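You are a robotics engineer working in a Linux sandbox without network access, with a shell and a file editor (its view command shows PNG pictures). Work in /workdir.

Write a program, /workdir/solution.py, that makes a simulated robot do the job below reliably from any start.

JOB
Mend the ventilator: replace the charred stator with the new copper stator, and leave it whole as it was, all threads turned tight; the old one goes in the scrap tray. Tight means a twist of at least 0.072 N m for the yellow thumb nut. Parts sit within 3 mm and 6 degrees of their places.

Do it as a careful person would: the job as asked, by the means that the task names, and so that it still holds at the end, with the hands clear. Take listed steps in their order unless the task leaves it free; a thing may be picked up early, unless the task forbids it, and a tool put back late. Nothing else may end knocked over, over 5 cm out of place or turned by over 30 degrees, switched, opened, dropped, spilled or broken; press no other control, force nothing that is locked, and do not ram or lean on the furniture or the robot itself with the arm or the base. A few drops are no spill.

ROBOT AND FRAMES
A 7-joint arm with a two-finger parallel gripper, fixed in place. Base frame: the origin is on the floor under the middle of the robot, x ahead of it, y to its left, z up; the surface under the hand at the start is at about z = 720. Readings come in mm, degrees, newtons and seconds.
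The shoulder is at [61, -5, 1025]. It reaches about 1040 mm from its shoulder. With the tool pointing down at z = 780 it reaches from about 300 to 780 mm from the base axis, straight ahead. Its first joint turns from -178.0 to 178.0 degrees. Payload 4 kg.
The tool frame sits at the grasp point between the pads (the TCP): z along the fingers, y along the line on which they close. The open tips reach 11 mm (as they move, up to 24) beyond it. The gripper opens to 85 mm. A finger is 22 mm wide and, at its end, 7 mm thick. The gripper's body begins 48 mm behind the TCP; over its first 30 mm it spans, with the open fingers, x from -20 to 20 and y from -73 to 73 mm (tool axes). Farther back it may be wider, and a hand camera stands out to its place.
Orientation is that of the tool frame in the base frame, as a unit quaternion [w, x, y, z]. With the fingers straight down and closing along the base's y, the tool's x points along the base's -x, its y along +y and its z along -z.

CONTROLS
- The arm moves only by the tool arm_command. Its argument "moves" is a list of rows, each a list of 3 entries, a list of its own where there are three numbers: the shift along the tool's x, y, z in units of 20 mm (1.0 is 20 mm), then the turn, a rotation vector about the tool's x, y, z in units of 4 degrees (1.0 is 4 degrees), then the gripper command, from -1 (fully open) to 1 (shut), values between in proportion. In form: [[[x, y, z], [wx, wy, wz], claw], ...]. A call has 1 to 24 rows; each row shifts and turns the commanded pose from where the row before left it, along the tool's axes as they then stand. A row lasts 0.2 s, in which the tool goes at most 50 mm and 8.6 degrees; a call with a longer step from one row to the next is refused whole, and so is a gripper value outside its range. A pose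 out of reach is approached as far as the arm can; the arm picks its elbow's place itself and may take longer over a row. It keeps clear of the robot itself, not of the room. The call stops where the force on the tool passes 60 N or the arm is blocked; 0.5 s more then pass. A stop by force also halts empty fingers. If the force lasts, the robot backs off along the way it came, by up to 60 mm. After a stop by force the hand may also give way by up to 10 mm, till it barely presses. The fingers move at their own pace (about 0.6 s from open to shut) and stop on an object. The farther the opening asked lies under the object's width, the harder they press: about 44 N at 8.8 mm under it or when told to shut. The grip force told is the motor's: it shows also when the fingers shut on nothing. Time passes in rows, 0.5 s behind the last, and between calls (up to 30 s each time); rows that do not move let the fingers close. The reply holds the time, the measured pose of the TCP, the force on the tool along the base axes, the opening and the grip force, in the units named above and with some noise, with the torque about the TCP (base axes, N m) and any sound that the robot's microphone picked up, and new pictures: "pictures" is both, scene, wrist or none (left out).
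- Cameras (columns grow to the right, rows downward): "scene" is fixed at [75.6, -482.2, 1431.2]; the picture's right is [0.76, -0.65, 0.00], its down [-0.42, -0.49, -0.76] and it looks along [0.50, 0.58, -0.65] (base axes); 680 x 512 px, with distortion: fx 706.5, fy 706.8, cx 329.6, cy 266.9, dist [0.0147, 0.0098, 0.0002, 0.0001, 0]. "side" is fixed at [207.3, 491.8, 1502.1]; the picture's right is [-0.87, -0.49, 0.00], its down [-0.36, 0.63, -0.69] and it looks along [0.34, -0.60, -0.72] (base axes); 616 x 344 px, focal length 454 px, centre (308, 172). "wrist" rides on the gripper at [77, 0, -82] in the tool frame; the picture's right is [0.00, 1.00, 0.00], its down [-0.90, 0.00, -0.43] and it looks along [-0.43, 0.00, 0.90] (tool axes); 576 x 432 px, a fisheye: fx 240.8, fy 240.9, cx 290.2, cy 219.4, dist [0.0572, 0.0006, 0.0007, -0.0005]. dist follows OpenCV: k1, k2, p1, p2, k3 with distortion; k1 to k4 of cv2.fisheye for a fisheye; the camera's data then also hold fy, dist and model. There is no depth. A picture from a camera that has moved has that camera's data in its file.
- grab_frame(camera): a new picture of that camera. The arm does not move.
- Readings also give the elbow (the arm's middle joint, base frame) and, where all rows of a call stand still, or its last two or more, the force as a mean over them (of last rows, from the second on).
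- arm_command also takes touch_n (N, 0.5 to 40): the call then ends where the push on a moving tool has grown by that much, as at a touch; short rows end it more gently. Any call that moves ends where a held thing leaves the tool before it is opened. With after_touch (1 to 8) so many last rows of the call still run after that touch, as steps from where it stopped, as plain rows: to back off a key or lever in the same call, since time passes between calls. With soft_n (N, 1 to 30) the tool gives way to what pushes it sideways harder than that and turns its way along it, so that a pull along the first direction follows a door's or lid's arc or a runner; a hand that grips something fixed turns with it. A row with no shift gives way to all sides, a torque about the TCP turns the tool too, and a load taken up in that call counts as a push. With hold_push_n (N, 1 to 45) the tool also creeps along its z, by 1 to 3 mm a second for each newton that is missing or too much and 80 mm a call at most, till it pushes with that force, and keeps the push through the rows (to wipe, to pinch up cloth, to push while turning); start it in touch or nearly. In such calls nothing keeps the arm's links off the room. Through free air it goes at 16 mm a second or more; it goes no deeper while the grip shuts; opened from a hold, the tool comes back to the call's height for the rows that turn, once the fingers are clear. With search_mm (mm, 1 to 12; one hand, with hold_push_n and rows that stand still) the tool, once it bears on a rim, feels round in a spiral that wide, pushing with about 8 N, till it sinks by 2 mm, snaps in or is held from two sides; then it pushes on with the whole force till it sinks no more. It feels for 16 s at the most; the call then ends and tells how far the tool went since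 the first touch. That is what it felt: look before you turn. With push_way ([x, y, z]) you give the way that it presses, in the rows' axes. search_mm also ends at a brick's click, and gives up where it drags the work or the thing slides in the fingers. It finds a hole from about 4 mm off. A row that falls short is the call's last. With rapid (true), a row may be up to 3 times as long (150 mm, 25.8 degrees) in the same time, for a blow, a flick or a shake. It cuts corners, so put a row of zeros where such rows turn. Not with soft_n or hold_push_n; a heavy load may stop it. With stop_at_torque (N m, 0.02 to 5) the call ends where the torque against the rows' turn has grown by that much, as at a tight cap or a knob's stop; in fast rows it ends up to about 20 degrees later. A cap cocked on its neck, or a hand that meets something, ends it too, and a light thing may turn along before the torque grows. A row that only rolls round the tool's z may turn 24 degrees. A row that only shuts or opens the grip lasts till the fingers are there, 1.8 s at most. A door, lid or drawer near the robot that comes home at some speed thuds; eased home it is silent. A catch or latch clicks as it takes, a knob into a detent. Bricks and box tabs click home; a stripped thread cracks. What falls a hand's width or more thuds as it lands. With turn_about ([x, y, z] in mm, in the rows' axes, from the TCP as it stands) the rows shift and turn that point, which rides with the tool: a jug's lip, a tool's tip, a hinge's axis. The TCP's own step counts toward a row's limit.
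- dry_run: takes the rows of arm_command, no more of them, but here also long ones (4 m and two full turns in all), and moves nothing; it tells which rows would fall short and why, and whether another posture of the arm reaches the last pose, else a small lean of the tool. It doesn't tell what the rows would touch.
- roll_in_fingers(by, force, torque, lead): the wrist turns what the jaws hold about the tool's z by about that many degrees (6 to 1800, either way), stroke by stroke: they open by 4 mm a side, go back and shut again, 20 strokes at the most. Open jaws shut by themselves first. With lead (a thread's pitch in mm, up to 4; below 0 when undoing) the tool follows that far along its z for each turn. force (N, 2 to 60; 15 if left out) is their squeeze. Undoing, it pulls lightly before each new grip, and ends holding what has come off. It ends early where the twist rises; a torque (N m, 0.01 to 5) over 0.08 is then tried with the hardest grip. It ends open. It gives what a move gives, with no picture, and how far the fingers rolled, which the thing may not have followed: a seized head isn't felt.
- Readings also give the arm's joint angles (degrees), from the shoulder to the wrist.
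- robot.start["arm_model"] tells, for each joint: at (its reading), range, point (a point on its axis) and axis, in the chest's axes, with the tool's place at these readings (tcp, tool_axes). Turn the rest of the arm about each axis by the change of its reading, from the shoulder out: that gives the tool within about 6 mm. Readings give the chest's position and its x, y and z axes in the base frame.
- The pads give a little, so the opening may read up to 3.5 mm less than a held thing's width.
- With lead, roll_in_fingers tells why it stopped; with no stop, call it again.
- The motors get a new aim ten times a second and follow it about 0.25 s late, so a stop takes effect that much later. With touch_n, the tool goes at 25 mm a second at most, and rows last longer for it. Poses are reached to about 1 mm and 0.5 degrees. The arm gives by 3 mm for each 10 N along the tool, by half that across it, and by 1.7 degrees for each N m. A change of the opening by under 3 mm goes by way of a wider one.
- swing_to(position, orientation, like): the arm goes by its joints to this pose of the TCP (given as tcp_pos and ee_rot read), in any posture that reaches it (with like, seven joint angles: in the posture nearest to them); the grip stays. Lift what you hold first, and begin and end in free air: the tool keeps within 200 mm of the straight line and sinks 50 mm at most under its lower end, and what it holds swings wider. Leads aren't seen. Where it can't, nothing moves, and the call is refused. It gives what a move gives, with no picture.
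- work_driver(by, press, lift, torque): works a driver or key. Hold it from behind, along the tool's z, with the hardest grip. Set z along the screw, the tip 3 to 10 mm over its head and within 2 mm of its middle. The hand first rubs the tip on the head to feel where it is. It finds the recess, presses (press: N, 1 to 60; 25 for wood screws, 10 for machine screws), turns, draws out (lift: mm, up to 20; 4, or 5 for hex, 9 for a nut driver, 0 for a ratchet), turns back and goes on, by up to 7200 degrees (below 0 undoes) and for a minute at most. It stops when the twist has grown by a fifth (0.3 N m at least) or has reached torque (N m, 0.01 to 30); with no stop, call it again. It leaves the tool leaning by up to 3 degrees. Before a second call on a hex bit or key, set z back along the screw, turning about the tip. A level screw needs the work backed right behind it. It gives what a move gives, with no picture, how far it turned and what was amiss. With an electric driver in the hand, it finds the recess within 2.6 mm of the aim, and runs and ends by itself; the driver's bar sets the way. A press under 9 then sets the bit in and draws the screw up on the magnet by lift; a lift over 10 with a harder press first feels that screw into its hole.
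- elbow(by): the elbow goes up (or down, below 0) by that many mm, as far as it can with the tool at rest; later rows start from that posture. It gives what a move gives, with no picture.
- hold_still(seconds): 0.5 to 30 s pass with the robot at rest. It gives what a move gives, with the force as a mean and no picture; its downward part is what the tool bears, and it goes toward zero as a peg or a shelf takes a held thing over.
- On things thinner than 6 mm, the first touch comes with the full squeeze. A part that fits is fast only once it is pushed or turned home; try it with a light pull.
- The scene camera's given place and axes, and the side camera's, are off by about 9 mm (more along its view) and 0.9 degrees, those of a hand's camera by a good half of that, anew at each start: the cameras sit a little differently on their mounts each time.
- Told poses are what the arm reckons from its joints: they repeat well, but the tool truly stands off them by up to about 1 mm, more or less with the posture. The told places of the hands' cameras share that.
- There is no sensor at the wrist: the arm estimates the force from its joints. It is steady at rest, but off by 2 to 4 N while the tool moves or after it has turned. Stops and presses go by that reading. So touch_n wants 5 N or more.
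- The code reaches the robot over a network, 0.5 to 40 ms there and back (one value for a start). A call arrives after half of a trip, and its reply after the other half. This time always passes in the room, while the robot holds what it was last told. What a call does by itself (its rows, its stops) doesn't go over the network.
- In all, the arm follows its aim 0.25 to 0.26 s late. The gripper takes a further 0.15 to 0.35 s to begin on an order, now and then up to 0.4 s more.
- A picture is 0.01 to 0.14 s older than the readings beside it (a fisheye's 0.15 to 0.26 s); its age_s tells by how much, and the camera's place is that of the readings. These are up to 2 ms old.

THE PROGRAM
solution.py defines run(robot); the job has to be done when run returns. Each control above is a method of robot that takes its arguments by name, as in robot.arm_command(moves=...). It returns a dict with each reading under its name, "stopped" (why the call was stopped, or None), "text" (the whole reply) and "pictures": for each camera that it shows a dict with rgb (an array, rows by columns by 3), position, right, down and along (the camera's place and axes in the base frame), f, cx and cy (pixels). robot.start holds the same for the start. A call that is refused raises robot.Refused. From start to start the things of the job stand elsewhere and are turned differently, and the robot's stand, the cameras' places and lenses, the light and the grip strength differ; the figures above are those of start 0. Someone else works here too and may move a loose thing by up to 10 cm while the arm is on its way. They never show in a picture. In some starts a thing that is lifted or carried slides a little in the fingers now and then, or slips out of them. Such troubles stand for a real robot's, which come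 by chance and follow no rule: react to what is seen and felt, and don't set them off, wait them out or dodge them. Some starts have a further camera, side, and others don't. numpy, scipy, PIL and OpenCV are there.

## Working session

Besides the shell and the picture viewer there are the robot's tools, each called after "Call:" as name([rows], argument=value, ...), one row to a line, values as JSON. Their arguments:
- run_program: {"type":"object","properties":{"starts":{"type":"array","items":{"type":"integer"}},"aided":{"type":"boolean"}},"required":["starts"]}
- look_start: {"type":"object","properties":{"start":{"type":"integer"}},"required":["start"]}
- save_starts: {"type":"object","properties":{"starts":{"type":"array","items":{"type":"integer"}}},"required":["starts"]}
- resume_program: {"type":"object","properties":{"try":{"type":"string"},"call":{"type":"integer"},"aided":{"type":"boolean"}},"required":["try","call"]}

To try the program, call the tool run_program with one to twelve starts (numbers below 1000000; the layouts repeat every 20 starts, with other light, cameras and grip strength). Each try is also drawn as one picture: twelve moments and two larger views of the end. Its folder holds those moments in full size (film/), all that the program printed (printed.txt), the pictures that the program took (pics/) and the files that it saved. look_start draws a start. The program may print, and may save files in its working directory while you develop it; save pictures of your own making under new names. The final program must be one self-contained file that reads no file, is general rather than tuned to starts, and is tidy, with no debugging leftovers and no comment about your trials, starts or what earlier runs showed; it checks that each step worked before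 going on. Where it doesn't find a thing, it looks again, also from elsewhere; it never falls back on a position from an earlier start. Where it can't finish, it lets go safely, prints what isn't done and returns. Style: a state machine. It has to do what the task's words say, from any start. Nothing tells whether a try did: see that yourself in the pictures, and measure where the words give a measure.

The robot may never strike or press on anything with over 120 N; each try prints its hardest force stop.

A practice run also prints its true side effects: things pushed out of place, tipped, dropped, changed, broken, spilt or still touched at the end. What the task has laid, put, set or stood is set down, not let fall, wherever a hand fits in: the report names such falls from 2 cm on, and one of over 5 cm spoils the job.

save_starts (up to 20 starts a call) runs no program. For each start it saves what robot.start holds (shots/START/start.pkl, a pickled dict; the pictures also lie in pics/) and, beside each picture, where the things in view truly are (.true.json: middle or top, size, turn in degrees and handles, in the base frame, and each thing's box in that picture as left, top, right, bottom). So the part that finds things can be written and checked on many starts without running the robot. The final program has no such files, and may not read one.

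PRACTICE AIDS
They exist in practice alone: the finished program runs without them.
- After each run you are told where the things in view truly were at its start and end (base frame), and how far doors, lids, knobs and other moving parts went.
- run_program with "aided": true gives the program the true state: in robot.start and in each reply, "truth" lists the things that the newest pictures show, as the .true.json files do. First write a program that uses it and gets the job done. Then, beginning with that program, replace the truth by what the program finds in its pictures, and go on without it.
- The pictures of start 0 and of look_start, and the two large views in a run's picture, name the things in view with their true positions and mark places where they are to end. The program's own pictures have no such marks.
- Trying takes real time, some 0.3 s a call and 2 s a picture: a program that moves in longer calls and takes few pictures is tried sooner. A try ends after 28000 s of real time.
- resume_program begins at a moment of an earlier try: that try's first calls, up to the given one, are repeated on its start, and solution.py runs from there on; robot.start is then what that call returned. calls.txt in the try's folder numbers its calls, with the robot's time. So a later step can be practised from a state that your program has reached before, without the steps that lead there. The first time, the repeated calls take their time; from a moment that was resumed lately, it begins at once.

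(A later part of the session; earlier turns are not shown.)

Call:
run_program(starts=[300,301,302,303,304,305,306,307,308,309,310,311])

```text
start 300: the program ran to its end; ended at 1116 s after 551 calls; force stops 0; side effects: none; picture: runs/038_start300/film.png
truly, at the start (base frame, mm): copper stator middle [581.0, 241.0, 739.0], turned -89.0 degrees; small rotor middle [500.0, 15.0, 799.0], turned -90.0 degrees; bearing bridge middle [500.0, 15.0, 801.0], turned -90.0 degrees; blue impeller middle [500.0, 4.0, 835.0], turned -90.0 degrees; white nose cap middle [500.0, 15.0, 857.0], turned -90.0 degrees; charred stator middle [500.0, 15.0, 777.0], turned -90.0 degrees; scrap top [640.0, -215.0, 724.0], turned -90.0 degrees; scrap tray middle [640.0, -215.0, 734.0], turned -90.0 degrees
truly, at the end (base frame, mm): copper stator middle [500.0, 15.0, 777.0], turned -90.0 degrees; small rotor middle [500.0, 15.0, 799.0], turned -90.0 degrees; bearing bridge middle [500.0, 15.0, 801.0], turned -90.0 degrees; blue impeller middle [500.0, 5.0, 835.0], turned -90.0 degrees; yellow thumb nut middle [523.0, -8.0, 799.0], turned -78.0 degrees; white nose cap middle [500.0, 15.0, 857.0], turned -92.0 degrees; charred stator middle [641.0, -215.0, 743.0], turned -135.0 degrees; scrap top [640.0, -215.0, 724.0], turned -90.0 degrees; rotor rest middle [620.0, 145.0, 731.0], turned -90.0 degrees; ventilator leaflet middle [814.0, 15.0, 853.0], turned -90.0 degrees; scrap tray middle [640.0, -215.0, 734.0], turned -90.0 degrees
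The ventilator is mended, and the charred stator is in the scrap tray.

start 301: the program ran to its end; ended at 1110 s after 568 calls; force stops 0; side effects: none; picture: runs/038_start301/film.png
truly, at the start (base frame, mm): copper stator middle [534.0, 306.0, 739.0], turned -83.0 degrees; small rotor middle [450.0, 65.0, 799.0], turned -90.0 degrees; bearing bridge middle [450.0, 65.0, 801.0], turned -90.0 degrees; blue impeller middle [450.0, 54.0, 835.0], turned -90.0 degrees; yellow thumb nut middle [427.0, 88.0, 799.0], turned -90.0 degrees; white nose cap middle [450.0, 65.0, 857.0], turned -90.0 degrees; charred stator middle [450.0, 65.0, 777.0], turned -90.0 degrees; scrap top [582.0, 93.0, 724.0], turned 93.0 degrees
truly, at the end (base frame, mm): copper stator middle [450.0, 65.0, 777.0], turned -90.0 degrees; small rotor middle [450.0, 65.0, 799.0], turned -88.0 degrees; bearing bridge middle [450.0, 66.0, 801.0], turned -90.0 degrees; blue impeller middle [450.0, 55.0, 835.0], turned -89.0 degrees; yellow thumb nut middle [473.0, 42.0, 799.0], turned -81.0 degrees; yellow thumb nut middle [427.0, 88.0, 799.0], turned -78.0 degrees; white nose cap middle [450.0, 65.0, 857.0], turned -105.0 degrees; charred stator middle [582.0, 94.0, 743.0], turned -133.0 degrees; scrap top [582.0, 93.0, 724.0], turned 93.0 degrees; scrap tray middle [582.0, 93.0, 734.0], turned 93.0 degrees; rotor rest middle [570.0, 194.0, 731.0], turned -90.0 degrees; ventilator leaflet middle [764.0, 65.0, 853.0], turned -90.0 degrees
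The ventilator is mended, and the charred stator is in the scrap tray.

start 302: the program ran to its end; ended at 1123 s after 563 calls; force stops 0; side effects: none; picture: runs/038_start302/film.png
truly, at the start (base frame, mm): copper stator middle [669.0, 268.0, 739.0], turned 4.0 degrees; small rotor middle [500.0, 15.0, 799.0], turned -90.0 degrees; bearing bridge middle [500.0, 15.0, 801.0], turned -90.0 degrees; brown oil collar middle [500.0, 15.0, 818.0], turned -90.0 degrees; blue impeller middle [500.0, 4.0, 835.0], turned -90.0 degrees; yellow thumb nut middle [523.0, -8.0, 799.0], turned -90.0 degrees; yellow thumb nut middle [477.0, 38.0, 799.0], turned -90.0 degrees; white nose cap middle [500.0, 15.0, 857.0], turned -90.0 degrees; charred stator middle [500.0, 15.0, 777.0], turned -90.0 degrees; scrap top [640.0, -215.0, 724.0], turned -90.0 degrees; rotor rest middle [620.0, 145.0, 731.0], turned -90.0 degrees; ventilator leaflet middle [814.0, 15.0, 853.0], turned -90.0 degrees
truly, at the end (base frame, mm): copper stator middle [500.0, 15.0, 777.0], turned 91.0 degrees; small rotor middle [500.0, 15.0, 799.0], turned -91.0 degrees; bearing bridge middle [500.0, 15.0, 801.0], turned -90.0 degrees; brown oil collar middle [500.0, 15.0, 818.0], turned -83.0 degrees; blue impeller middle [500.0, 5.0, 835.0], turned -90.0 degrees; yellow thumb nut middle [523.0, -8.0, 799.0], turned -78.0 degrees; yellow thumb nut middle [477.0, 38.0, 799.0], turned -119.0 degrees; white nose cap middle [500.0, 15.0, 857.0], turned -85.0 degrees; charred stator middle [642.0, -214.0, 743.0], turned -135.0 degrees; scrap top [640.0, -215.0, 724.0], turned -90.0 degrees; rotor rest middle [621.0, 145.0, 731.0], turned -90.0 degrees; ventilator leaflet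 middle [814.0, 15.0, 853.0], turned -90.0 degrees; scrap tray middle [640.0, -215.0, 734.0], turned -90.0 degrees
The ventilator is mended, and the charred stator is in the scrap tray.

start 303: the program ran to its end; ended at 1128 s after 572 calls; force stops 0; side effects: none; picture: runs/038_start303/film.png
truly, at the start (base frame, mm): copper stator middle [568.0, 369.0, 739.0], turned 47.0 degrees; small rotor middle [500.0, 115.0, 799.0], turned -90.0 degrees; bearing bridge middle [500.0, 115.0, 801.0], turned -90.0 degrees; brown oil collar middle [500.0, 115.0, 818.0], turned -90.0 degrees; blue impeller middle [500.0, 104.0, 835.0], turned -90.0 degrees; yellow thumb nut middle [477.0, 138.0, 799.0], turned -90.0 degrees; white nose cap middle [500.0, 115.0, 857.0], turned -90.0 degrees; charred stator middle [500.0, 115.0, 777.0], turned -90.0 degrees; scrap top [640.0, -115.0, 724.0], turned -90.0 degrees
truly, at the end (base frame, mm): copper stator middle [500.0, 115.0, 777.0], turned 90.0 degrees; small rotor middle [500.0, 115.0, 799.0], turned -90.0 degrees; bearing bridge middle [500.0, 115.0, 801.0], turned -90.0 degrees; brown oil collar middle [500.0, 115.0, 818.0], turned -90.0 degrees; blue impeller middle [500.0, 105.0, 835.0], turned -91.0 degrees; yellow thumb nut middle [523.0, 92.0, 799.0], turned -82.0 degrees; yellow thumb nut middle [477.0, 138.0, 799.0], turned -77.0 degrees; white nose cap middle [500.0, 115.0, 857.0], turned -91.0 degrees; charred stator middle [639.0, -115.0, 743.0], turned -135.0 degrees; scrap top [641.0, -115.0, 724.0], turned -90.0 degrees; rotor rest middle [619.0, 244.0, 731.0], turned -90.0 degrees; ventilator leaflet middle [814.0, 115.0, 853.0], turned -90.0 degrees; scrap tray middle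 [641.0, -115.0, 734.0], turned -90.0 degrees
The ventilator is mended, and the charred stator is in the scrap tray.

start 304: the program ran to its end; ended at 1141 s after 583 calls; force stops 0; side effects: none; picture: runs/038_start304/film.png
truly, at the start (base frame, mm): copper stator middle [559.0, 292.0, 739.0], turned 173.0 degrees; small rotor middle [450.0, 65.0, 799.0], turned -90.0 degrees; bearing bridge middle [450.0, 65.0, 801.0], turned -90.0 degrees; brown oil collar middle [450.0, 65.0, 818.0], turned -90.0 degrees; blue impeller middle [450.0, 54.0, 835.0], turned -90.0 degrees; yellow thumb nut middle [427.0, 88.0, 799.0], turned -90.0 degrees; white nose cap middle [450.0, 65.0, 857.0], turned -90.0 degrees; charred stator middle [450.0, 65.0, 777.0], turned -90.0 degrees; scrap top [590.0, -165.0, 724.0], turned -90.0 degrees; rotor rest middle [570.0, 195.0, 731.0], turned -90.0 degrees; ventilator leaflet middle [764.0, 65.0, 853.0], turned -90.0 degrees
truly, at the end (base frame, mm): copper stator middle [450.0, 65.0, 777.0], turned 90.0 degrees; small rotor middle [450.0, 65.0, 799.0], turned -89.0 degrees; bearing bridge middle [450.0, 65.0, 801.0], turned -90.0 degrees; brown oil collar middle [450.0, 65.0, 818.0], turned -116.0 degrees; blue impeller middle [450.0, 54.0, 835.0], turned -90.0 degrees; yellow thumb nut middle [473.0, 42.0, 799.0], turned -68.0 degrees; yellow thumb nut middle [427.0, 88.0, 799.0], turned -103.0 degrees; white nose cap middle [450.0, 65.0, 857.0], turned -113.0 degrees; charred stator middle [591.0, -165.0, 743.0], turned -135.0 degrees; scrap top [590.0, -165.0, 724.0], turned -90.0 degrees; rotor rest middle [569.0, 195.0, 731.0], turned -90.0 degrees; ventilator leaflet middle [764.0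, 65.0, 853.0], turned -90.0 degrees; scrap tray middle [590.0, -165.0, 734.0], turned -90.0 degrees
The ventilator is mended, and the charred stator is in the scrap tray.

start 305: the program ran to its end; ended at 1139 s after 584 calls; force stops 0; side effects: none; picture: runs/038_start305/film.png
truly, at the start (base frame, mm): copper stator middle [720.0, 286.0, 739.0], turned -131.0 degrees; small rotor middle [500.0, 15.0, 799.0], turned -90.0 degrees; bearing bridge middle [500.0, 15.0, 801.0], turned -90.0 degrees; brown oil collar middle [500.0, 15.0, 818.0], turned -90.0 degrees; blue impeller middle [500.0, 4.0, 835.0], turned -90.0 degrees; yellow thumb nut middle [477.0, 38.0, 799.0], turned -90.0 degrees; white nose cap middle [500.0, 15.0, 857.0], turned -90.0 degrees; charred stator middle [500.0, 15.0, 777.0], turned -90.0 degrees; scrap top [640.0, -215.0, 724.0], turned -90.0 degrees; rotor rest middle [620.0, 145.0, 731.0], turned -90.0 degrees
truly, at the end (base frame, mm): copper stator middle [500.0, 15.0, 777.0], turned 91.0 degrees; small rotor middle [500.0, 15.0, 799.0], turned -90.0 degrees; bearing bridge middle [500.0, 16.0, 801.0], turned -90.0 degrees; brown oil collar middle [500.0, 15.0, 818.0], turned -84.0 degrees; blue impeller middle [500.0, 5.0, 835.0], turned -90.0 degrees; yellow thumb nut middle [523.0, -8.0, 799.0], turned -112.0 degrees; yellow thumb nut middle [477.0, 38.0, 799.0], turned -39.0 degrees; white nose cap middle [500.0, 16.0, 857.0], turned -85.0 degrees; charred stator middle [640.0, -215.0, 743.0], turned -135.0 degrees; scrap top [641.0, -215.0, 724.0], turned -90.0 degrees; rotor rest middle [621.0, 145.0, 731.0], turned -90.0 degrees; ventilator leaflet middle [814.0, 15.0, 853.0], turned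 -90.0 degrees; scrap tray middle [641.0, -215.0, 734.0], turned -90.0 degrees
The ventilator is mended, and the charred stator is in the scrap tray.

start 306: the program ran to its end; ended at 1114 s after 567 calls; force stops 0; side effects: none; picture: runs/038_start306/film.png
truly, at the start (base frame, mm): copper stator middle [714.0, 184.0, 739.0], turned -114.0 degrees; small rotor middle [450.0, -85.0, 799.0], turned -90.0 degrees; bearing bridge middle [450.0, -85.0, 801.0], turned -90.0 degrees; brown oil collar middle [450.0, -85.0, 818.0], turned -90.0 degrees; blue impeller middle [450.0, -96.0, 835.0], turned -90.0 degrees; yellow thumb nut middle [473.0, -108.0, 799.0], turned -90.0 degrees; yellow thumb nut middle [427.0, -62.0, 799.0], turned -90.0 degrees; white nose cap middle [450.0, -85.0, 857.0], turned -90.0 degrees; charred stator middle [450.0, -85.0, 777.0], turned -90.0 degrees; scrap top [590.0, -315.0, 724.0], turned -90.0 degrees
truly, at the end (base frame, mm): copper stator middle [450.0, -85.0, 777.0], turned -90.0 degrees; small rotor middle [450.0, -85.0, 799.0], turned -89.0 degrees; bearing bridge middle [450.0, -85.0, 801.0], turned -90.0 degrees; brown oil collar middle [450.0, -85.0, 818.0], turned -94.0 degrees; blue impeller middle [450.0, -95.0, 835.0], turned -90.0 degrees; yellow thumb nut middle [473.0, -108.0, 799.0], turned -85.0 degrees; yellow thumb nut middle [427.0, -62.0, 799.0], turned -67.0 degrees; white nose cap middle [450.0, -85.0, 857.0], turned -85.0 degrees; charred stator middle [592.0, -315.0, 743.0], turned -45.0 degrees; scrap top [590.0, -315.0, 724.0], turned -90.0 degrees; rotor rest middle [570.0, 44.0, 731.0], turned -90.0 degrees; ventilator leaflet middle [766.0, -87.0, 853.0],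 turned -90.0 degrees; scrap tray middle [590.0, -315.0, 734.0], turned -90.0 degrees
The ventilator is mended, and the charred stator is in the scrap tray.

start 307: the program ran to its end; ended at 1369 s after 669 calls; force stops 0; side effects: none; picture: runs/038_start307/film.png
truly, at the start (base frame, mm): copper stator middle [610.0, 260.0, 739.0], turned -132.0 degrees; small rotor middle [450.0, 15.0, 799.0], turned -90.0 degrees; bearing bridge middle [450.0, 15.0, 801.0], turned -90.0 degrees; brown oil collar middle [450.0, 15.0, 818.0], turned -90.0 degrees; blue impeller middle [450.0, 4.0, 835.0], turned -90.0 degrees; yellow thumb nut middle [473.0, -8.0, 799.0], turned -90.0 degrees; yellow thumb nut middle [427.0, 38.0, 799.0], turned -90.0 degrees; white nose cap middle [450.0, 15.0, 857.0], turned -90.0 degrees; charred stator middle [450.0, 15.0, 777.0], turned -90.0 degrees; scrap top [590.0, -215.0, 724.0], turned -90.0 degrees; scrap tray middle [590.0, -215.0, 734.0], turned -90.0 degrees; ventilator leaflet middle [764.0, 15.0, 853.0], turned -90.0 degrees; rotor rest middle [570.0, 145.0, 731.0], turned -90.0 degrees
truly, at the end (base frame, mm): copper stator middle [450.0, 15.0, 777.0], turned 91.0 degrees; small rotor middle [450.0, 15.0, 799.0], turned -91.0 degrees; bearing bridge middle [450.0, 15.0, 801.0], turned -91.0 degrees; brown oil collar middle [450.0, 15.0, 818.0], turned -84.0 degrees; blue impeller middle [450.0, 4.0, 835.0], turned -90.0 degrees; yellow thumb nut middle [473.0, -8.0, 799.0], turned -61.0 degrees; yellow thumb nut middle [427.0, 38.0, 799.0], turned -79.0 degrees; white nose cap middle [450.0, 15.0, 857.0], turned -82.0 degrees; charred stator middle [592.0, -214.0, 743.0], turned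 -135.0 degrees; scrap top [590.0, -215.0, 724.0], turned -90.0 degrees; rotor rest middle [570.0, 144.0, 731.0], turned -90.0 degrees; ventilator leaflet middle [764.0, 15.0, 853.0], turned -90.0 degrees; scrap tray middle [590.0, -215.0, 734.0], turned -90.0 degrees
The ventilator is mended, and the charred stator is in the scrap tray.

start 308: the program ran to its end; ended at 1578 s after 754 calls; force stops 0; side effects: none; picture: runs/038_start308/film.png
truly, at the start (base frame, mm): copper stator middle [586.0, 323.0, 739.0], turned 121.0 degrees; small rotor middle [450.0, 65.0, 799.0], turned -90.0 degrees; bearing bridge middle [450.0, 65.0, 801.0], turned -90.0 degrees; blue impeller middle [450.0, 54.0, 835.0], turned -90.0 degrees; yellow thumb nut middle [427.0, 88.0, 799.0], turned -90.0 degrees; white nose cap middle [450.0, 65.0, 857.0], turned -90.0 degrees; charred stator middle [450.0, 65.0, 777.0], turned -90.0 degrees; scrap top [590.0, -165.0, 724.0], turned -90.0 degrees
truly, at the end (base frame, mm): copper stator middle [450.0, 65.0, 777.0], turned 90.0 degrees; small rotor middle [450.0, 65.0, 799.0], turned -88.0 degrees; bearing bridge middle [450.0, 65.0, 801.0], turned -91.0 degrees; blue impeller middle [450.0, 54.0, 835.0], turned -90.0 degrees; yellow thumb nut middle [473.0, 42.0, 799.0], turned -81.0 degrees; yellow thumb nut middle [427.0, 88.0, 799.0], turned -81.0 degrees; white nose cap middle [450.0, 65.0, 857.0], turned -107.0 degrees; charred stator middle [590.0, -166.0, 743.0], turned -137.0 degrees; scrap top [590.0, -165.0, 724.0], turned -90.0 degrees; rotor rest middle [569.0, 194.0, 731.0], turned -90.0 degrees; ventilator leaflet middle [763.0, 57.0, 853.0], turned -90.0 degrees; scrap tray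 middle [590.0, -165.0, 734.0], turned -90.0 degrees
The ventilator is mended, and the charred stator is in the scrap tray.

start 309: the program ran to its end; ended at 1108 s after 561 calls; force stops 0; side effects: none; picture: runs/038_start309/film.png
truly, at the start (base frame, mm): copper stator middle [490.0, 120.0, 739.0], turned 109.0 degrees; small rotor middle [450.0, -35.0, 799.0], turned -90.0 degrees; bearing bridge middle [450.0, -35.0, 801.0], turned -90.0 degrees; brown oil collar middle [450.0, -35.0, 818.0], turned -90.0 degrees; blue impeller middle [450.0, -46.0, 835.0], turned -90.0 degrees; yellow thumb nut middle [427.0, -12.0, 799.0], turned -90.0 degrees; white nose cap middle [450.0, -35.0, 857.0], turned -90.0 degrees; charred stator middle [450.0, -35.0, 777.0], turned -90.0 degrees; scrap top [590.0, -265.0, 724.0], turned -90.0 degrees; rotor rest middle [570.0, 95.0, 731.0], turned -90.0 degrees; ventilator leaflet middle [764.0, -35.0, 853.0], turned -90.0 degrees
truly, at the end (base frame, mm): copper stator middle [450.0, -35.0, 777.0], turned 90.0 degrees; small rotor middle [450.0, -35.0, 799.0], turned -90.0 degrees; bearing bridge middle [450.0, -35.0, 801.0], turned -91.0 degrees; brown oil collar middle [450.0, -35.0, 818.0], turned -89.0 degrees; blue impeller middle [450.0, -45.0, 835.0], turned -90.0 degrees; yellow thumb nut middle [473.0, -58.0, 799.0], turned 24.0 degrees; yellow thumb nut middle [427.0, -12.0, 799.0], turned -113.0 degrees; white nose cap middle [450.0, -35.0, 857.0], turned -84.0 degrees; charred stator middle [590.0, -265.0, 743.0], turned -45.0 degrees; scrap top [590.0, -265.0, 724.0], turned -90.0 degrees; rotor rest middle [570.0, 95.0, 731.0], turned -90.0 degrees; ventilator leaflet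 middle [764.0, -35.0, 853.0], turned -90.0 degrees; scrap tray middle [590.0, -265.0, 734.0], turned -90.0 degrees
The ventilator is mended, and the charred stator is in the scrap tray.

start 310: the program ran to its end; ended at 618 s after 242 calls; force stops 0; side effects: none; picture: runs/038_start310/film.png
truly, at the start (base frame, mm): copper stator middle [542.0, 319.0, 739.0], turned 148.0 degrees; small rotor middle [550.0, 115.0, 799.0], turned -90.0 degrees; bearing bridge middle [550.0, 115.0, 801.0], turned -90.0 degrees; blue impeller middle [550.0, 104.0, 835.0], turned -90.0 degrees; yellow thumb nut middle [527.0, 138.0, 799.0], turned -90.0 degrees; white nose cap middle [550.0, 115.0, 857.0], turned -90.0 degrees; charred stator middle [550.0, 115.0, 777.0], turned -90.0 degrees; scrap top [690.0, -115.0, 724.0], turned -90.0 degrees
truly, at the end (base frame, mm): copper stator middle [542.0, 319.0, 739.0], turned 148.0 degrees; small rotor middle [550.0, 115.0, 799.0], turned -84.0 degrees; bearing bridge middle [550.0, 115.0, 801.0], turned -90.0 degrees; brown oil collar middle [550.0, 115.0, 818.0], turned -90.0 degrees; blue impeller middle [550.0, 105.0, 835.0], turned -86.0 degrees; yellow thumb nut middle [573.0, 92.0, 799.0], turned -90.0 degrees; white nose cap middle [612.0, 25.0, 730.0], turned -138.0 degrees; charred stator middle [550.0, 115.0, 777.0], turned -90.0 degrees; scrap top [690.0, -115.0, 724.0], turned -90.0 degrees; scrap tray middle [690.0, -115.0, 734.0], turned -90.0 degrees; rotor rest middle [670.0, 245.0, 731.0], turned -90.0 degrees; ventilator leaflet middle [864.0, 115.0, 853.0], turned -90.0 degrees
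Not done (it does not stay in its place): cap to the table, impeller to the table, collar to the table, nut 1 to the table, nut 2 to the table, bridge to the table, rotor to the rest, old stator to the tray, new stator to the ventilator, rotor to the ventilator, bridge to the ventilator, nut 2 to the ventilator, nut 1 to the ventilator, collar to the ventilator, impeller to the ventilator, cap to the ventilator, old stator to the tray

start 311: the program ran to its end; ended at 1121 s after 578 calls; force stops 0; side effects: none; picture: runs/038_start311/film.png
truly, at the start (base frame, mm): copper stator middle [557.0, 272.0, 739.0], turned 91.0 degrees; small rotor middle [450.0, -35.0, 799.0], turned -90.0 degrees; bearing bridge middle [450.0, -35.0, 801.0], turned -90.0 degrees; brown oil collar middle [450.0, -35.0, 818.0], turned -90.0 degrees; blue impeller middle [450.0, -46.0, 835.0], turned -90.0 degrees; yellow thumb nut middle [427.0, -12.0, 799.0], turned -90.0 degrees; white nose cap middle [450.0, -35.0, 857.0], turned -90.0 degrees; charred stator middle [450.0, -35.0, 777.0], turned -90.0 degrees; scrap top [590.0, -265.0, 724.0], turned -90.0 degrees; scrap tray middle [590.0, -265.0, 734.0], turned -90.0 degrees; ventilator leaflet middle [764.0, -35.0, 853.0], turned -90.0 degrees; rotor rest middle [570.0, 95.0, 731.0], turned -90.0 degrees
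truly, at the end (base frame, mm): copper stator middle [450.0, -35.0, 777.0], turned 90.0 degrees; small rotor middle [450.0, -35.0, 799.0], turned -87.0 degrees; bearing bridge middle [450.0, -35.0, 801.0], turned -90.0 degrees; brown oil collar middle [450.0, -35.0, 818.0], turned -90.0 degrees; blue impeller middle [450.0, -45.0, 835.0], turned -90.0 degrees; yellow thumb nut middle [473.0, -58.0, 799.0], turned -70.0 degrees; yellow thumb nut middle [427.0, -12.0, 799.0], turned -73.0 degrees; white nose cap middle [450.0, -35.0, 857.0], turned -84.0 degrees; charred stator middle [591.0, -265.0, 743.0], turned -45.0 degrees; scrap top [590.0, -265.0, 724.0], turned -90.0 degrees; rotor rest middle [569.0, 93.0, 731.0], turned -90.0 degrees; ventilator leaflet middle [764.0, -35.0, 853.0], turned -90.0 degrees; scrap tray middle [590.0, -265.0, 734.0], turned -90.0 degrees
The ventilator is mended, and the charred stator is in the scrap tray.
```

```bash
cd /workdir; ls runs/038_start310 runs/038_start310/pics | head -120; cat runs/038_start310/calls.txt | cut -c1-170 | sed -n 1,110p
```

```text
runs/038_start310:
calls.txt
film
film.png
pics
printed.txt
solution.py

runs/038_start310/pics:
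000_scene.json
000_scene.png
000_side.json
000_side.png
000_wrist.json
000_wrist.png
004_wrist.json
004_wrist.png
006_wrist.json
006_wrist.png
009_wrist.json
009_wrist.png
011_wrist.json
011_wrist.png
022_wrist.json
022_wrist.png
024_wrist.json
024_wrist.png
027_wrist.json
027_wrist.png
031_wrist.json
031_wrist.png
047_wrist.json
047_wrist.png
049_wrist.json
049_wrist.png
052_wrist.json
052_wrist.png
056_wrist.json
056_wrist.png
059_wrist.json
059_wrist.png
061_wrist.json
061_wrist.png
064_wrist.json
064_wrist.png
068_wrist.json
068_wrist.png
086_wrist.json
086_wrist.png
088_wrist.json
088_wrist.png
091_wrist.json
091_wrist.png
093_wrist.json
093_wrist.png
098_wrist.json
098_wrist.png
119_wrist.json
119_wrist.png
121_wrist.json
121_wrist.png
124_wrist.json
124_wrist.png
128_wrist.json
128_wrist.png
130_wrist.json
130_wrist.png
132_wrist.json
132_wrist.png
135_wrist.json
135_wrist.png
139_wrist.json
139_wrist.png
148_wrist.json
148_wrist.png
150_wrist.json
150_wrist.png
152_wrist.json
152_wrist.png
154_wrist.json
154_wrist.png
158_wrist.json
158_wrist.png
169_wrist.json
169_wrist.png
171_wrist.json
171_wrist.png
173_wrist.json
173_wrist.png
175_wrist.json
175_wrist.png
179_wrist.json
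179_wrist.png
189_wrist.json
189_wrist.png
191_wrist.json
191_wrist.png
193_wrist.json
193_wrist.png
195_wrist.json
195_wrist.png
199_wrist.json
199_wrist.png
210_wrist.json
210_wrist.png
212_wrist.json
212_wrist.png
214_wrist.json
214_wrist.png
216_wrist.json
216_wrist.png
220_wrist.json
220_wrist.png
230_wrist.json
230_wrist.png
233_wrist.json
233_wrist.png
235_wrist.json
235_wrist.png
237_wrist.json
1 12.2 s swing_to
2 12.9 s arm_command
3 13.7 s arm_command
4 15.8 s arm_command
5 16.5 s arm_command
6 19.4 s arm_command
7 20.1 s arm_command
8 23.2 s arm_command
9 23.9 s arm_command
10 24.8 s arm_command
11 28.7 s arm_command
12 32.9 s arm_command
13 33.9 s arm_command
14 34.9 s arm_command
15 35.6 s arm_command
16 39.4 s arm_command
17 40.1 s arm_command
18 43.4 s arm_command
19 44.1 s arm_command
20 47.4 s arm_command
21 48.1 s arm_command
22 58.5 s arm_command
23 61.4 s arm_command
24 62.1 s arm_command
25 63.3 s arm_command
26 64.4 s arm_command
27 65.4 s arm_command
28 67.7 s arm_command
29 69.6 s arm_command
30 71.1 s arm_command
31 73.9 s arm_command
32 75.1 s arm_command
33 76.2 s arm_command
34 76.9 s arm_command
35 81.7 s arm_command
36 82.4 s arm_command
37 85.9 s arm_command
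38 86.7 s arm_command
39 90.1 s arm_command
40 90.8 s arm_command
41 100.2 s arm_command
42 102.5 s arm_command
43 103.3 s arm_command
44 107.0 s arm_command
45 107.7 s arm_command
46 111.3 s arm_command
47 112.1 s arm_command
48 115.5 s arm_command
49 116.3 s arm_command
50 129.8 s arm_command
51 132.3 s arm_command
52 133.1 s arm_command
53 134.1 s arm_command
54 135.2 s arm_command
55 136.2 s arm_command
56 138.5 s arm_command
57 139.9 s arm_command
58 141.6 s arm_command
59 147.6 s arm_command
60 150.0 s arm_command
61 152.3 s arm_command
62 153.5 s arm_command
63 154.7 s arm_command
64 155.8 s arm_command
65 156.6 s arm_command
66 159.1 s arm_command
67 159.9 s arm_command
68 163.5 s arm_command
69 164.2 s arm_command
70 167.9 s arm_command
71 168.6 s arm_command
72 172.1 s arm_command
73 172.8 s arm_command
74 186.5 s dry_run
75 187.3 s arm_command
76 190.2 s arm_command
77 191.0 s arm_command
78 191.2 s dry_run
79 191.3 s dry_run
80 192.0 s arm_command
81 193.2 s arm_command
82 194.1 s arm_command
83 196.5 s arm_command
84 197.8 s arm_command
85 199.6 s arm_command
86 199.7 s dry_run
87 205.1 s arm_command
88 209.8 s arm_command
89 210.9 s arm_command
90 211.8 s arm_command
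91 213.3 s arm_command
92 221.2 s swing_to
93 221.9 s arm_command
94 228.1 s arm_command
95 228.8 s arm_command
96 232.2 s arm_command
97 233.0 s arm_command
98 236.4 s arm_command
99 237.2 s arm_command
100 245.4 s arm_command
101 247.8 s arm_command
102 248.5 s arm_command
103 252.1 s arm_command
104 252.8 s arm_command
105 256.3 s arm_command
106 257.0 s arm_command
107 260.7 s arm_command
108 261.4 s arm_command
109 272.4 s arm_command
110 276.8 s arm_command
```

View /workdir/runs/038_start310/film.png

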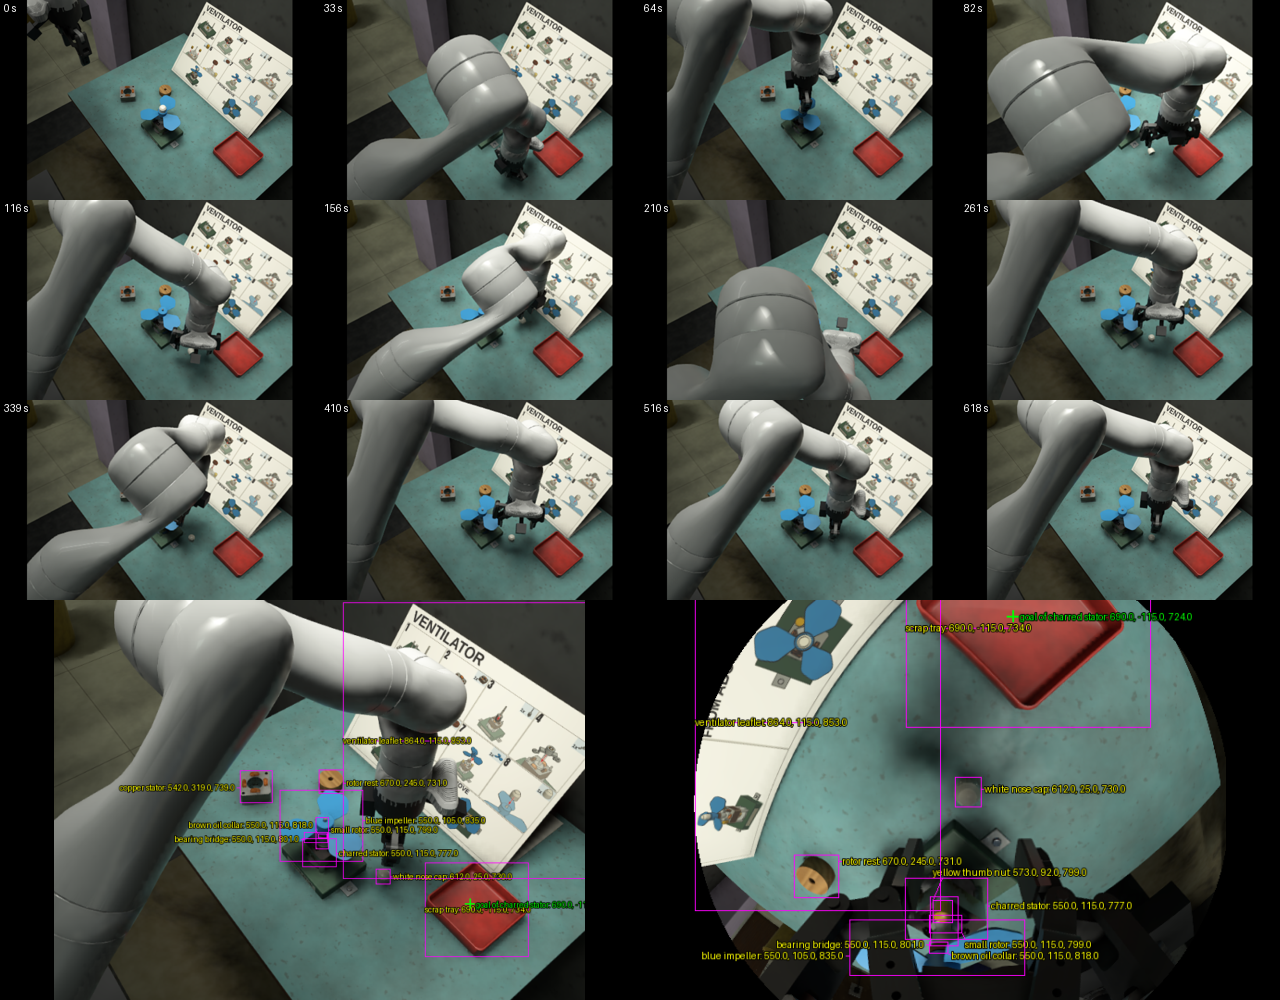

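```bash
cd /workdir && cat dev.py; cat x_off.py; cat show.py; ls runs/038_start310/pics/*wrist.png | wc -l; cat runs/038_start310/pics/047_wrist.json; cat runs/038_start310/printed.txt | cut -c1-300
```

```text
# ---- development hooks
import pickle, time, traceback
cv2.setNumThreads(1)
np.set_printoptions(suppress=True, precision=1, linewidth=200)
_log = open('detail.txt', 'w'); _S = dict(n=0, truth=None, job=None, all={})
_N = {'cap':'white nose cap','impeller':'blue impeller','collar':'brown oil collar','nut 1':'yellow thumb nut','nut 2':'yellow thumb nut','bridge':'bearing bridge','rotor':'small rotor','old stator':'charred stator','new stator':'copper stator','rest':'rotor rest','tray':'scrap tray'}
def say(*x, loud=False):
    j = _S['job']; t = j.arm.reply['time_s'] if j else 0
    print(f't={t:.0f}', *x, file=_log, flush=True)
    if loud: print(f't={t:.0f}', *x)
def _err(name, pose):
    l = [t for t in _S['all'].get(_N.get(name), [])]
    if not l: return ''
    t = min(l, key=lambda t: apart(np.array(t['centre']), pose.origin)); k = KINDS[name]
    if t['tilt'] > 10: return f"TRUE tilt {t['tilt']} c {t['centre']}"
    p = np.array(t['centre'], float); p[2] = np.mean(t['foot_top_z']) - k.height / 2
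    if name == 'impeller': p += spin(t['yaw'] + 90) @ [0, 10.7, 0]
    y = t['yaw'] + (45 if name == 'bridge' or 'stator' in name else 0)
    return f"ERR {pose.origin - p} {wrap(pose.yaw - y, k.period) if k.period else 0:.1f}"
def _hook(cls, fn):
    def deco(new):
        old = getattr(cls, fn); setattr(cls, fn, lambda self, *a, **k: new(old, self, *a, **k))
    return deco
@_hook(Arm, 'send')
def _(old, a, rows, **o):
    try: return old(a, rows, **o)
    finally:
        r = a.reply; h = [l for l in r['text'].split('\n') if 'heard' in l or 'went since' in l]
        if r.get('truth') and 'pictures' in o:
            _S['truth'] = r['truth']
            for n in set(t['name'] for t in r['truth']): _S['all'][n] = [t for t in r['truth'] if t['name'] == n]
        print(f"   t={r['time_s']:.0f} n={len(rows)} p={a.pos} e={a.pos-a.aim.pos} y={a.aim.yaw:.1f} pi={a.aim.pitch:.0f} F={r['force']} w={r['grip_width']} gf={r['grasp_force']} j={np.round(r['joint angles']).astype(int)}", [k[:6] for k in o], (r['stopped'] or '')[:70], h or '', file=_log, flush=True)
@_hook(Bench, 'look')
def _(old, b):
    v = old(b); a = b.arm; j = _S['job']
    d = dict(a.reply['pictures']['wrist']); d.update(tcp=a.reply['tcp_pos'], q=a.reply['ee_rot'], truth=a.reply.get('truth'), w=a.width, mount=b.mount, poses={n: (p.axes, p.origin.copy()) for n, p in b.poses.items()})
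    d['rgb'] = cv2.imencode('.png', d['rgb'])[1]
    tag = (j.name.replace(' ', '') if j.steps else 'end') + '_' + _S.get('state', '')
    pickle.dump(d, open(f"{_S['n']:03d}_{tag}.pkl", 'wb')); say('PIC', _S['n'], tag); _S['n'] += 1
    return v
@_hook(Bench, 'recognise')
def _(old, b, name, views, guess):
    t = time.process_time(); p = old(b, name, views, guess)
    say('SEE', name, 'spindle' if b.on_spindle(name, guess) else 'free', f'{p.score:.2f}', p.origin, f'yaw {p.yaw:.1f} tilt {p.tilt:.0f} d', p.origin - guess.origin, _err(name, p), f'cpu {time.process_time()-t:.1f}', loud=p.score < SEEN); return p
@_hook(Bench, 'pick_out')
def _(old, b, name, *a, **k):
    t = time.process_time(); lost = name in b.lost; ok = old(b, name, *a, **k); p = b.poses.get(name)
    say('SPOT', name, *((f'{p.score:.2f}', p.origin - b.centre, f'yaw {p.yaw:.0f} tilt {p.tilt:.0f}', _err(name, p)) if ok else ('none',)), f'cpu {time.process_time()-t:.1f}', loud=not ok); return ok
@_hook(Bench, 'inspect')
def _(old, b, name):
    t = time.process_time(); old(b, name); p = b.poses.get(name) or b.lost[name]
    say('INSPECT', name, name in b.poses, f'{p.score:.2f}', p.points(KINDS[name].height / 2 * Z), f'yaw {p.yaw:.0f} tilt {p.tilt:.0f}', _err(name, p), f'cpu {time.process_time()-t:.1f}')
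@_hook(Arm, 'swing')
def _(old, a, p):
    old(a, p); say('SWING', np.round(a.reply['joint angles']))
@_hook(Arm, 'can_follow')
def _(old, a, path):
    ok = old(a, path); h = path[-1]; say('DRY', ok, h.pos, f'turn {h.yaw - a.bearing(h.pos):.0f} pitch {h.pitch:.0f}'); return ok
@_hook(Bench, 'survey')
def _(old, b):
    old(b); say('SURVEY', b.centre, 'mount', np.round(b.mount, 2).tolist(), _err('impeller', b.seats['impeller']))
@_hook(Bench, 'gauge')
def _(old, b):
    c = b.centre.copy(); old(b); say('GAUGE', b.centre, b.centre - c, f"{b.seats['bridge'].yaw:.2f}", _err('bridge', b.seats['bridge']))
@_hook(Repair, 'held_as_taken')
def _(old, j):
    h = j.bench.held; ok = old(j); g = j.bench.held
    say('HELD', j.name, ok, h.origin, g.origin - h.origin, f'{wrap(g.yaw - h.yaw):.1f}', _S.get('fit'), _err(j.name, j.bench.carried()), loud=not ok); return ok
_bf = best_fit
def best_fit(v, k, poses, *a):
    p = _bf(v, k, poses, *a); _S['fit'] = f'{p.score:.2f} {p.origin - poses[0].origin}'; return p
@_hook(Repair, 'sink_to')
def _(old, j, z):
    ok = old(j, z); say('SINK', j.name, ok, f'{j.arm.pos[2] - z:.1f}', loud=not ok); return ok
for _n in ('height', 'wrench', 'follows_pull'):
    def _w(old, n, *a, _n=_n):
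        r = old(n, *a); say('NUT', _n, round(float(r), 2)); return r
    _hook(Nut, _n)(_w)
for _s in State:
    def _w(old, j, _s=_s):
        _S['state'] = _s.name.lower(); say('STATE', _s.name, j.steps[:1], j.rounds[j.steps[0]] if j.steps else '')
        try: return old(j)
        except Setback as e:
            say('SETBACK', _s.name, j.steps[:1], e, 'at', j.arm.pos - (j.bench.centre if j.bench.poses else 0), loud=True); raise
    if _s is not State.END: _hook(Repair, _s.name.lower())(_w)
def _flat(d): return {n: (p.axes, p.origin.copy()) for n, p in d.items()}
@_hook(Repair, 'locate')
def _(old, j):
    b = j.bench; T = b.terrain
    pickle.dump(dict(mount=b.mount, poses=_flat(b.poses), seats=_flat(b.seats), lost=_flat(b.lost), grid=T.grid[100, 100], misses=T.misses.clip(0, 9).astype('u1'), bare=T.ever_bare, steps=j.steps, placed=j.placed,
                     tops={n: v.seated_top for n, v in j.nuts.items()}, strength=j.arm.strength, yaw=j.arm.aim.yaw, width=j.arm.aim.width), open(f"snap{j.arm.reply['time_s']:06.1f}.pk", 'wb'))
    return old(j)
def restore(robot, f):
    robot.start.setdefault('arm_model', pickle.load(open('/workdir/shots/0/start.pkl', 'rb'))['arm_model'])
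    d = pickle.load(open(f, 'rb')); j = _S['job'] = Repair(robot); b = j.bench
    b.mount = d['mount']; b.poses, b.seats, b.lost = ({n: Pose(*p) for n, p in d[k].items()} for k in ('poses', 'seats', 'lost'))
    b.terrain = Terrain(d['grid']); b.terrain.misses = d['misses'].astype(int); b.terrain.ever_bare = d['bare']
    j.steps, j.placed, j.surveyed = d['steps'], d['placed'], True
    j.arm.strength, j.arm.aim.yaw, j.arm.aim.width = d['strength'], d['yaw'], d['width']; j.arm.resync()
    for n, top in d['tops'].items():
        j.nuts[n] = Nut(b, n)
        if top: j.nuts[n].top = j.nuts[n].seated_top = top
    b.survey = lambda: None
    return j
def guarded(f):
    try: f()
    except Exception: say(traceback.format_exc()[-700:], loud=True)
def run(robot):
    _S['job'] = Repair(robot); guarded(_S['job'].run)
from dat import *
import time
g=lib('shapes','fit','terrain','bench'); globals().update({k:v for k,v in g.items() if k not in('load','find','hand')})
np.set_printoptions(suppress=True,precision=1)
def pic(run,n): return load(glob.glob(f'runs/{run}/{n:03d}_*')[0])
def bench_at(run,t):
    f=max((f for f in glob.glob(f'runs/{run}/snap*.pk') if float(f.split('snap')[1][:-3])<=t))
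    d=pickle.load(open(f,'rb')); b=Bench.__new__(Bench); b.load=b.held=None; b.mount=d['mount']
    b.poses,b.seats,b.lost=({n:Pose(*p) for n,p in d[k].items()} for k in('poses','seats','lost')); b.shaken=set(b.lost)
    b.terrain=Terrain(d['grid']); b.terrain.misses=d['misses'].astype(int); b.terrain.ever_bare=d['bare']; return b
def truth(d,name):
    return [(t['centre'],t['yaw'],t['tilt']) for t in tr(d,NAMES[SHORT.get(name,name)])]
def desc(name,p): return f"{p.score:.2f} c={p.points(KINDS[name].height/2*Z)} yaw {p.yaw:.0f} tilt {p.tilt:.0f}"
import sys,pickle,cv2,numpy as np
# usage: show.py out cols scale x0,y0,x1,y1 files...
out,cols,sc=sys.argv[1],int(sys.argv[2]),float(sys.argv[3]); x0,y0,x1,y1=map(int,sys.argv[4].split(','))
ims=[]
for f in sys.argv[5:]:
    im=pickle.load(open(f,'rb'))['rgb'] if f.endswith('pkl') else cv2.imread(f)[:,:,::-1]
    im=np.ascontiguousarray(im[y0:y1,x0:x1]); 
    import os
    if os.environ.get('ROT'): im=np.ascontiguousarray(im[::-1,::-1])
    if os.environ.get('GAM'): im=(255*(im/255.)**float(os.environ['GAM'])).astype(np.uint8)
    im=cv2.resize(im,None,fx=sc,fy=sc,interpolation=cv2.INTER_CUBIC if sc>1 else cv2.INTER_AREA)
    cv2.putText(im,'/'.join(f.split('/')[1:])[-30:],(4,14),0,0.45,(255,255,0),1)
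    ims.append(im)
H=max(i.shape[0] for i in ims); W=max(i.shape[1] for i in ims)
ims=[np.pad(i,((0,H-i.shape[0]),(0,W-i.shape[1]),(0,0))) for i in ims]
while len(ims)%cols: ims.append(np.zeros_like(ims[0]))
cv2.imwrite(out,np.vstack([np.hstack(ims[i:i+cols]) for i in range(0,len(ims),cols)])[:,:,::-1])
65
{"position": [586.5, -14.6, 1000.7], "right": [0.8273, -0.5617, -0.0047], "down": [-0.5056, -0.7483, 0.4294], "along": [-0.2447, -0.3528, -0.9031], "f": 240.8, "cx": 290.2, "cy": 219.4, "fy": 240.9, "dist": [0.0572, 0.0006, 0.0007, -0.0005], "model": "fisheye", "age_s": 0.199}Not done (it does not stay in its place): cap to the table, impeller to the table, collar to the table, nut 1 to the table, nut 2 to the table, bridge to the table, rotor to the rest, old stator to the tray, new stator to the ventilator, rotor to the ventilator, bridge to the ventilator, nut 2 to th
```

```bash
cd /workdir && python3 - <<'E'
import glob,cv2,numpy as np,os
fs=sorted(glob.glob('runs/038_start310/pics/*_wrist.png'))[8:28]
ims=[]
for f in fs:
    im=cv2.resize(cv2.imread(f),(384,288),interpolation=cv2.INTER_AREA)
    cv2.putText(im,os.path.basename(f)[:3],(5,20),0,0.7,(0,255,255),2); ims.append(im)
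cv2.imwrite('v/s310.png',np.vstack([np.hstack(ims[i:i+4]) for i in range(0,20,4)]))
E
```

```text
(no output)
```

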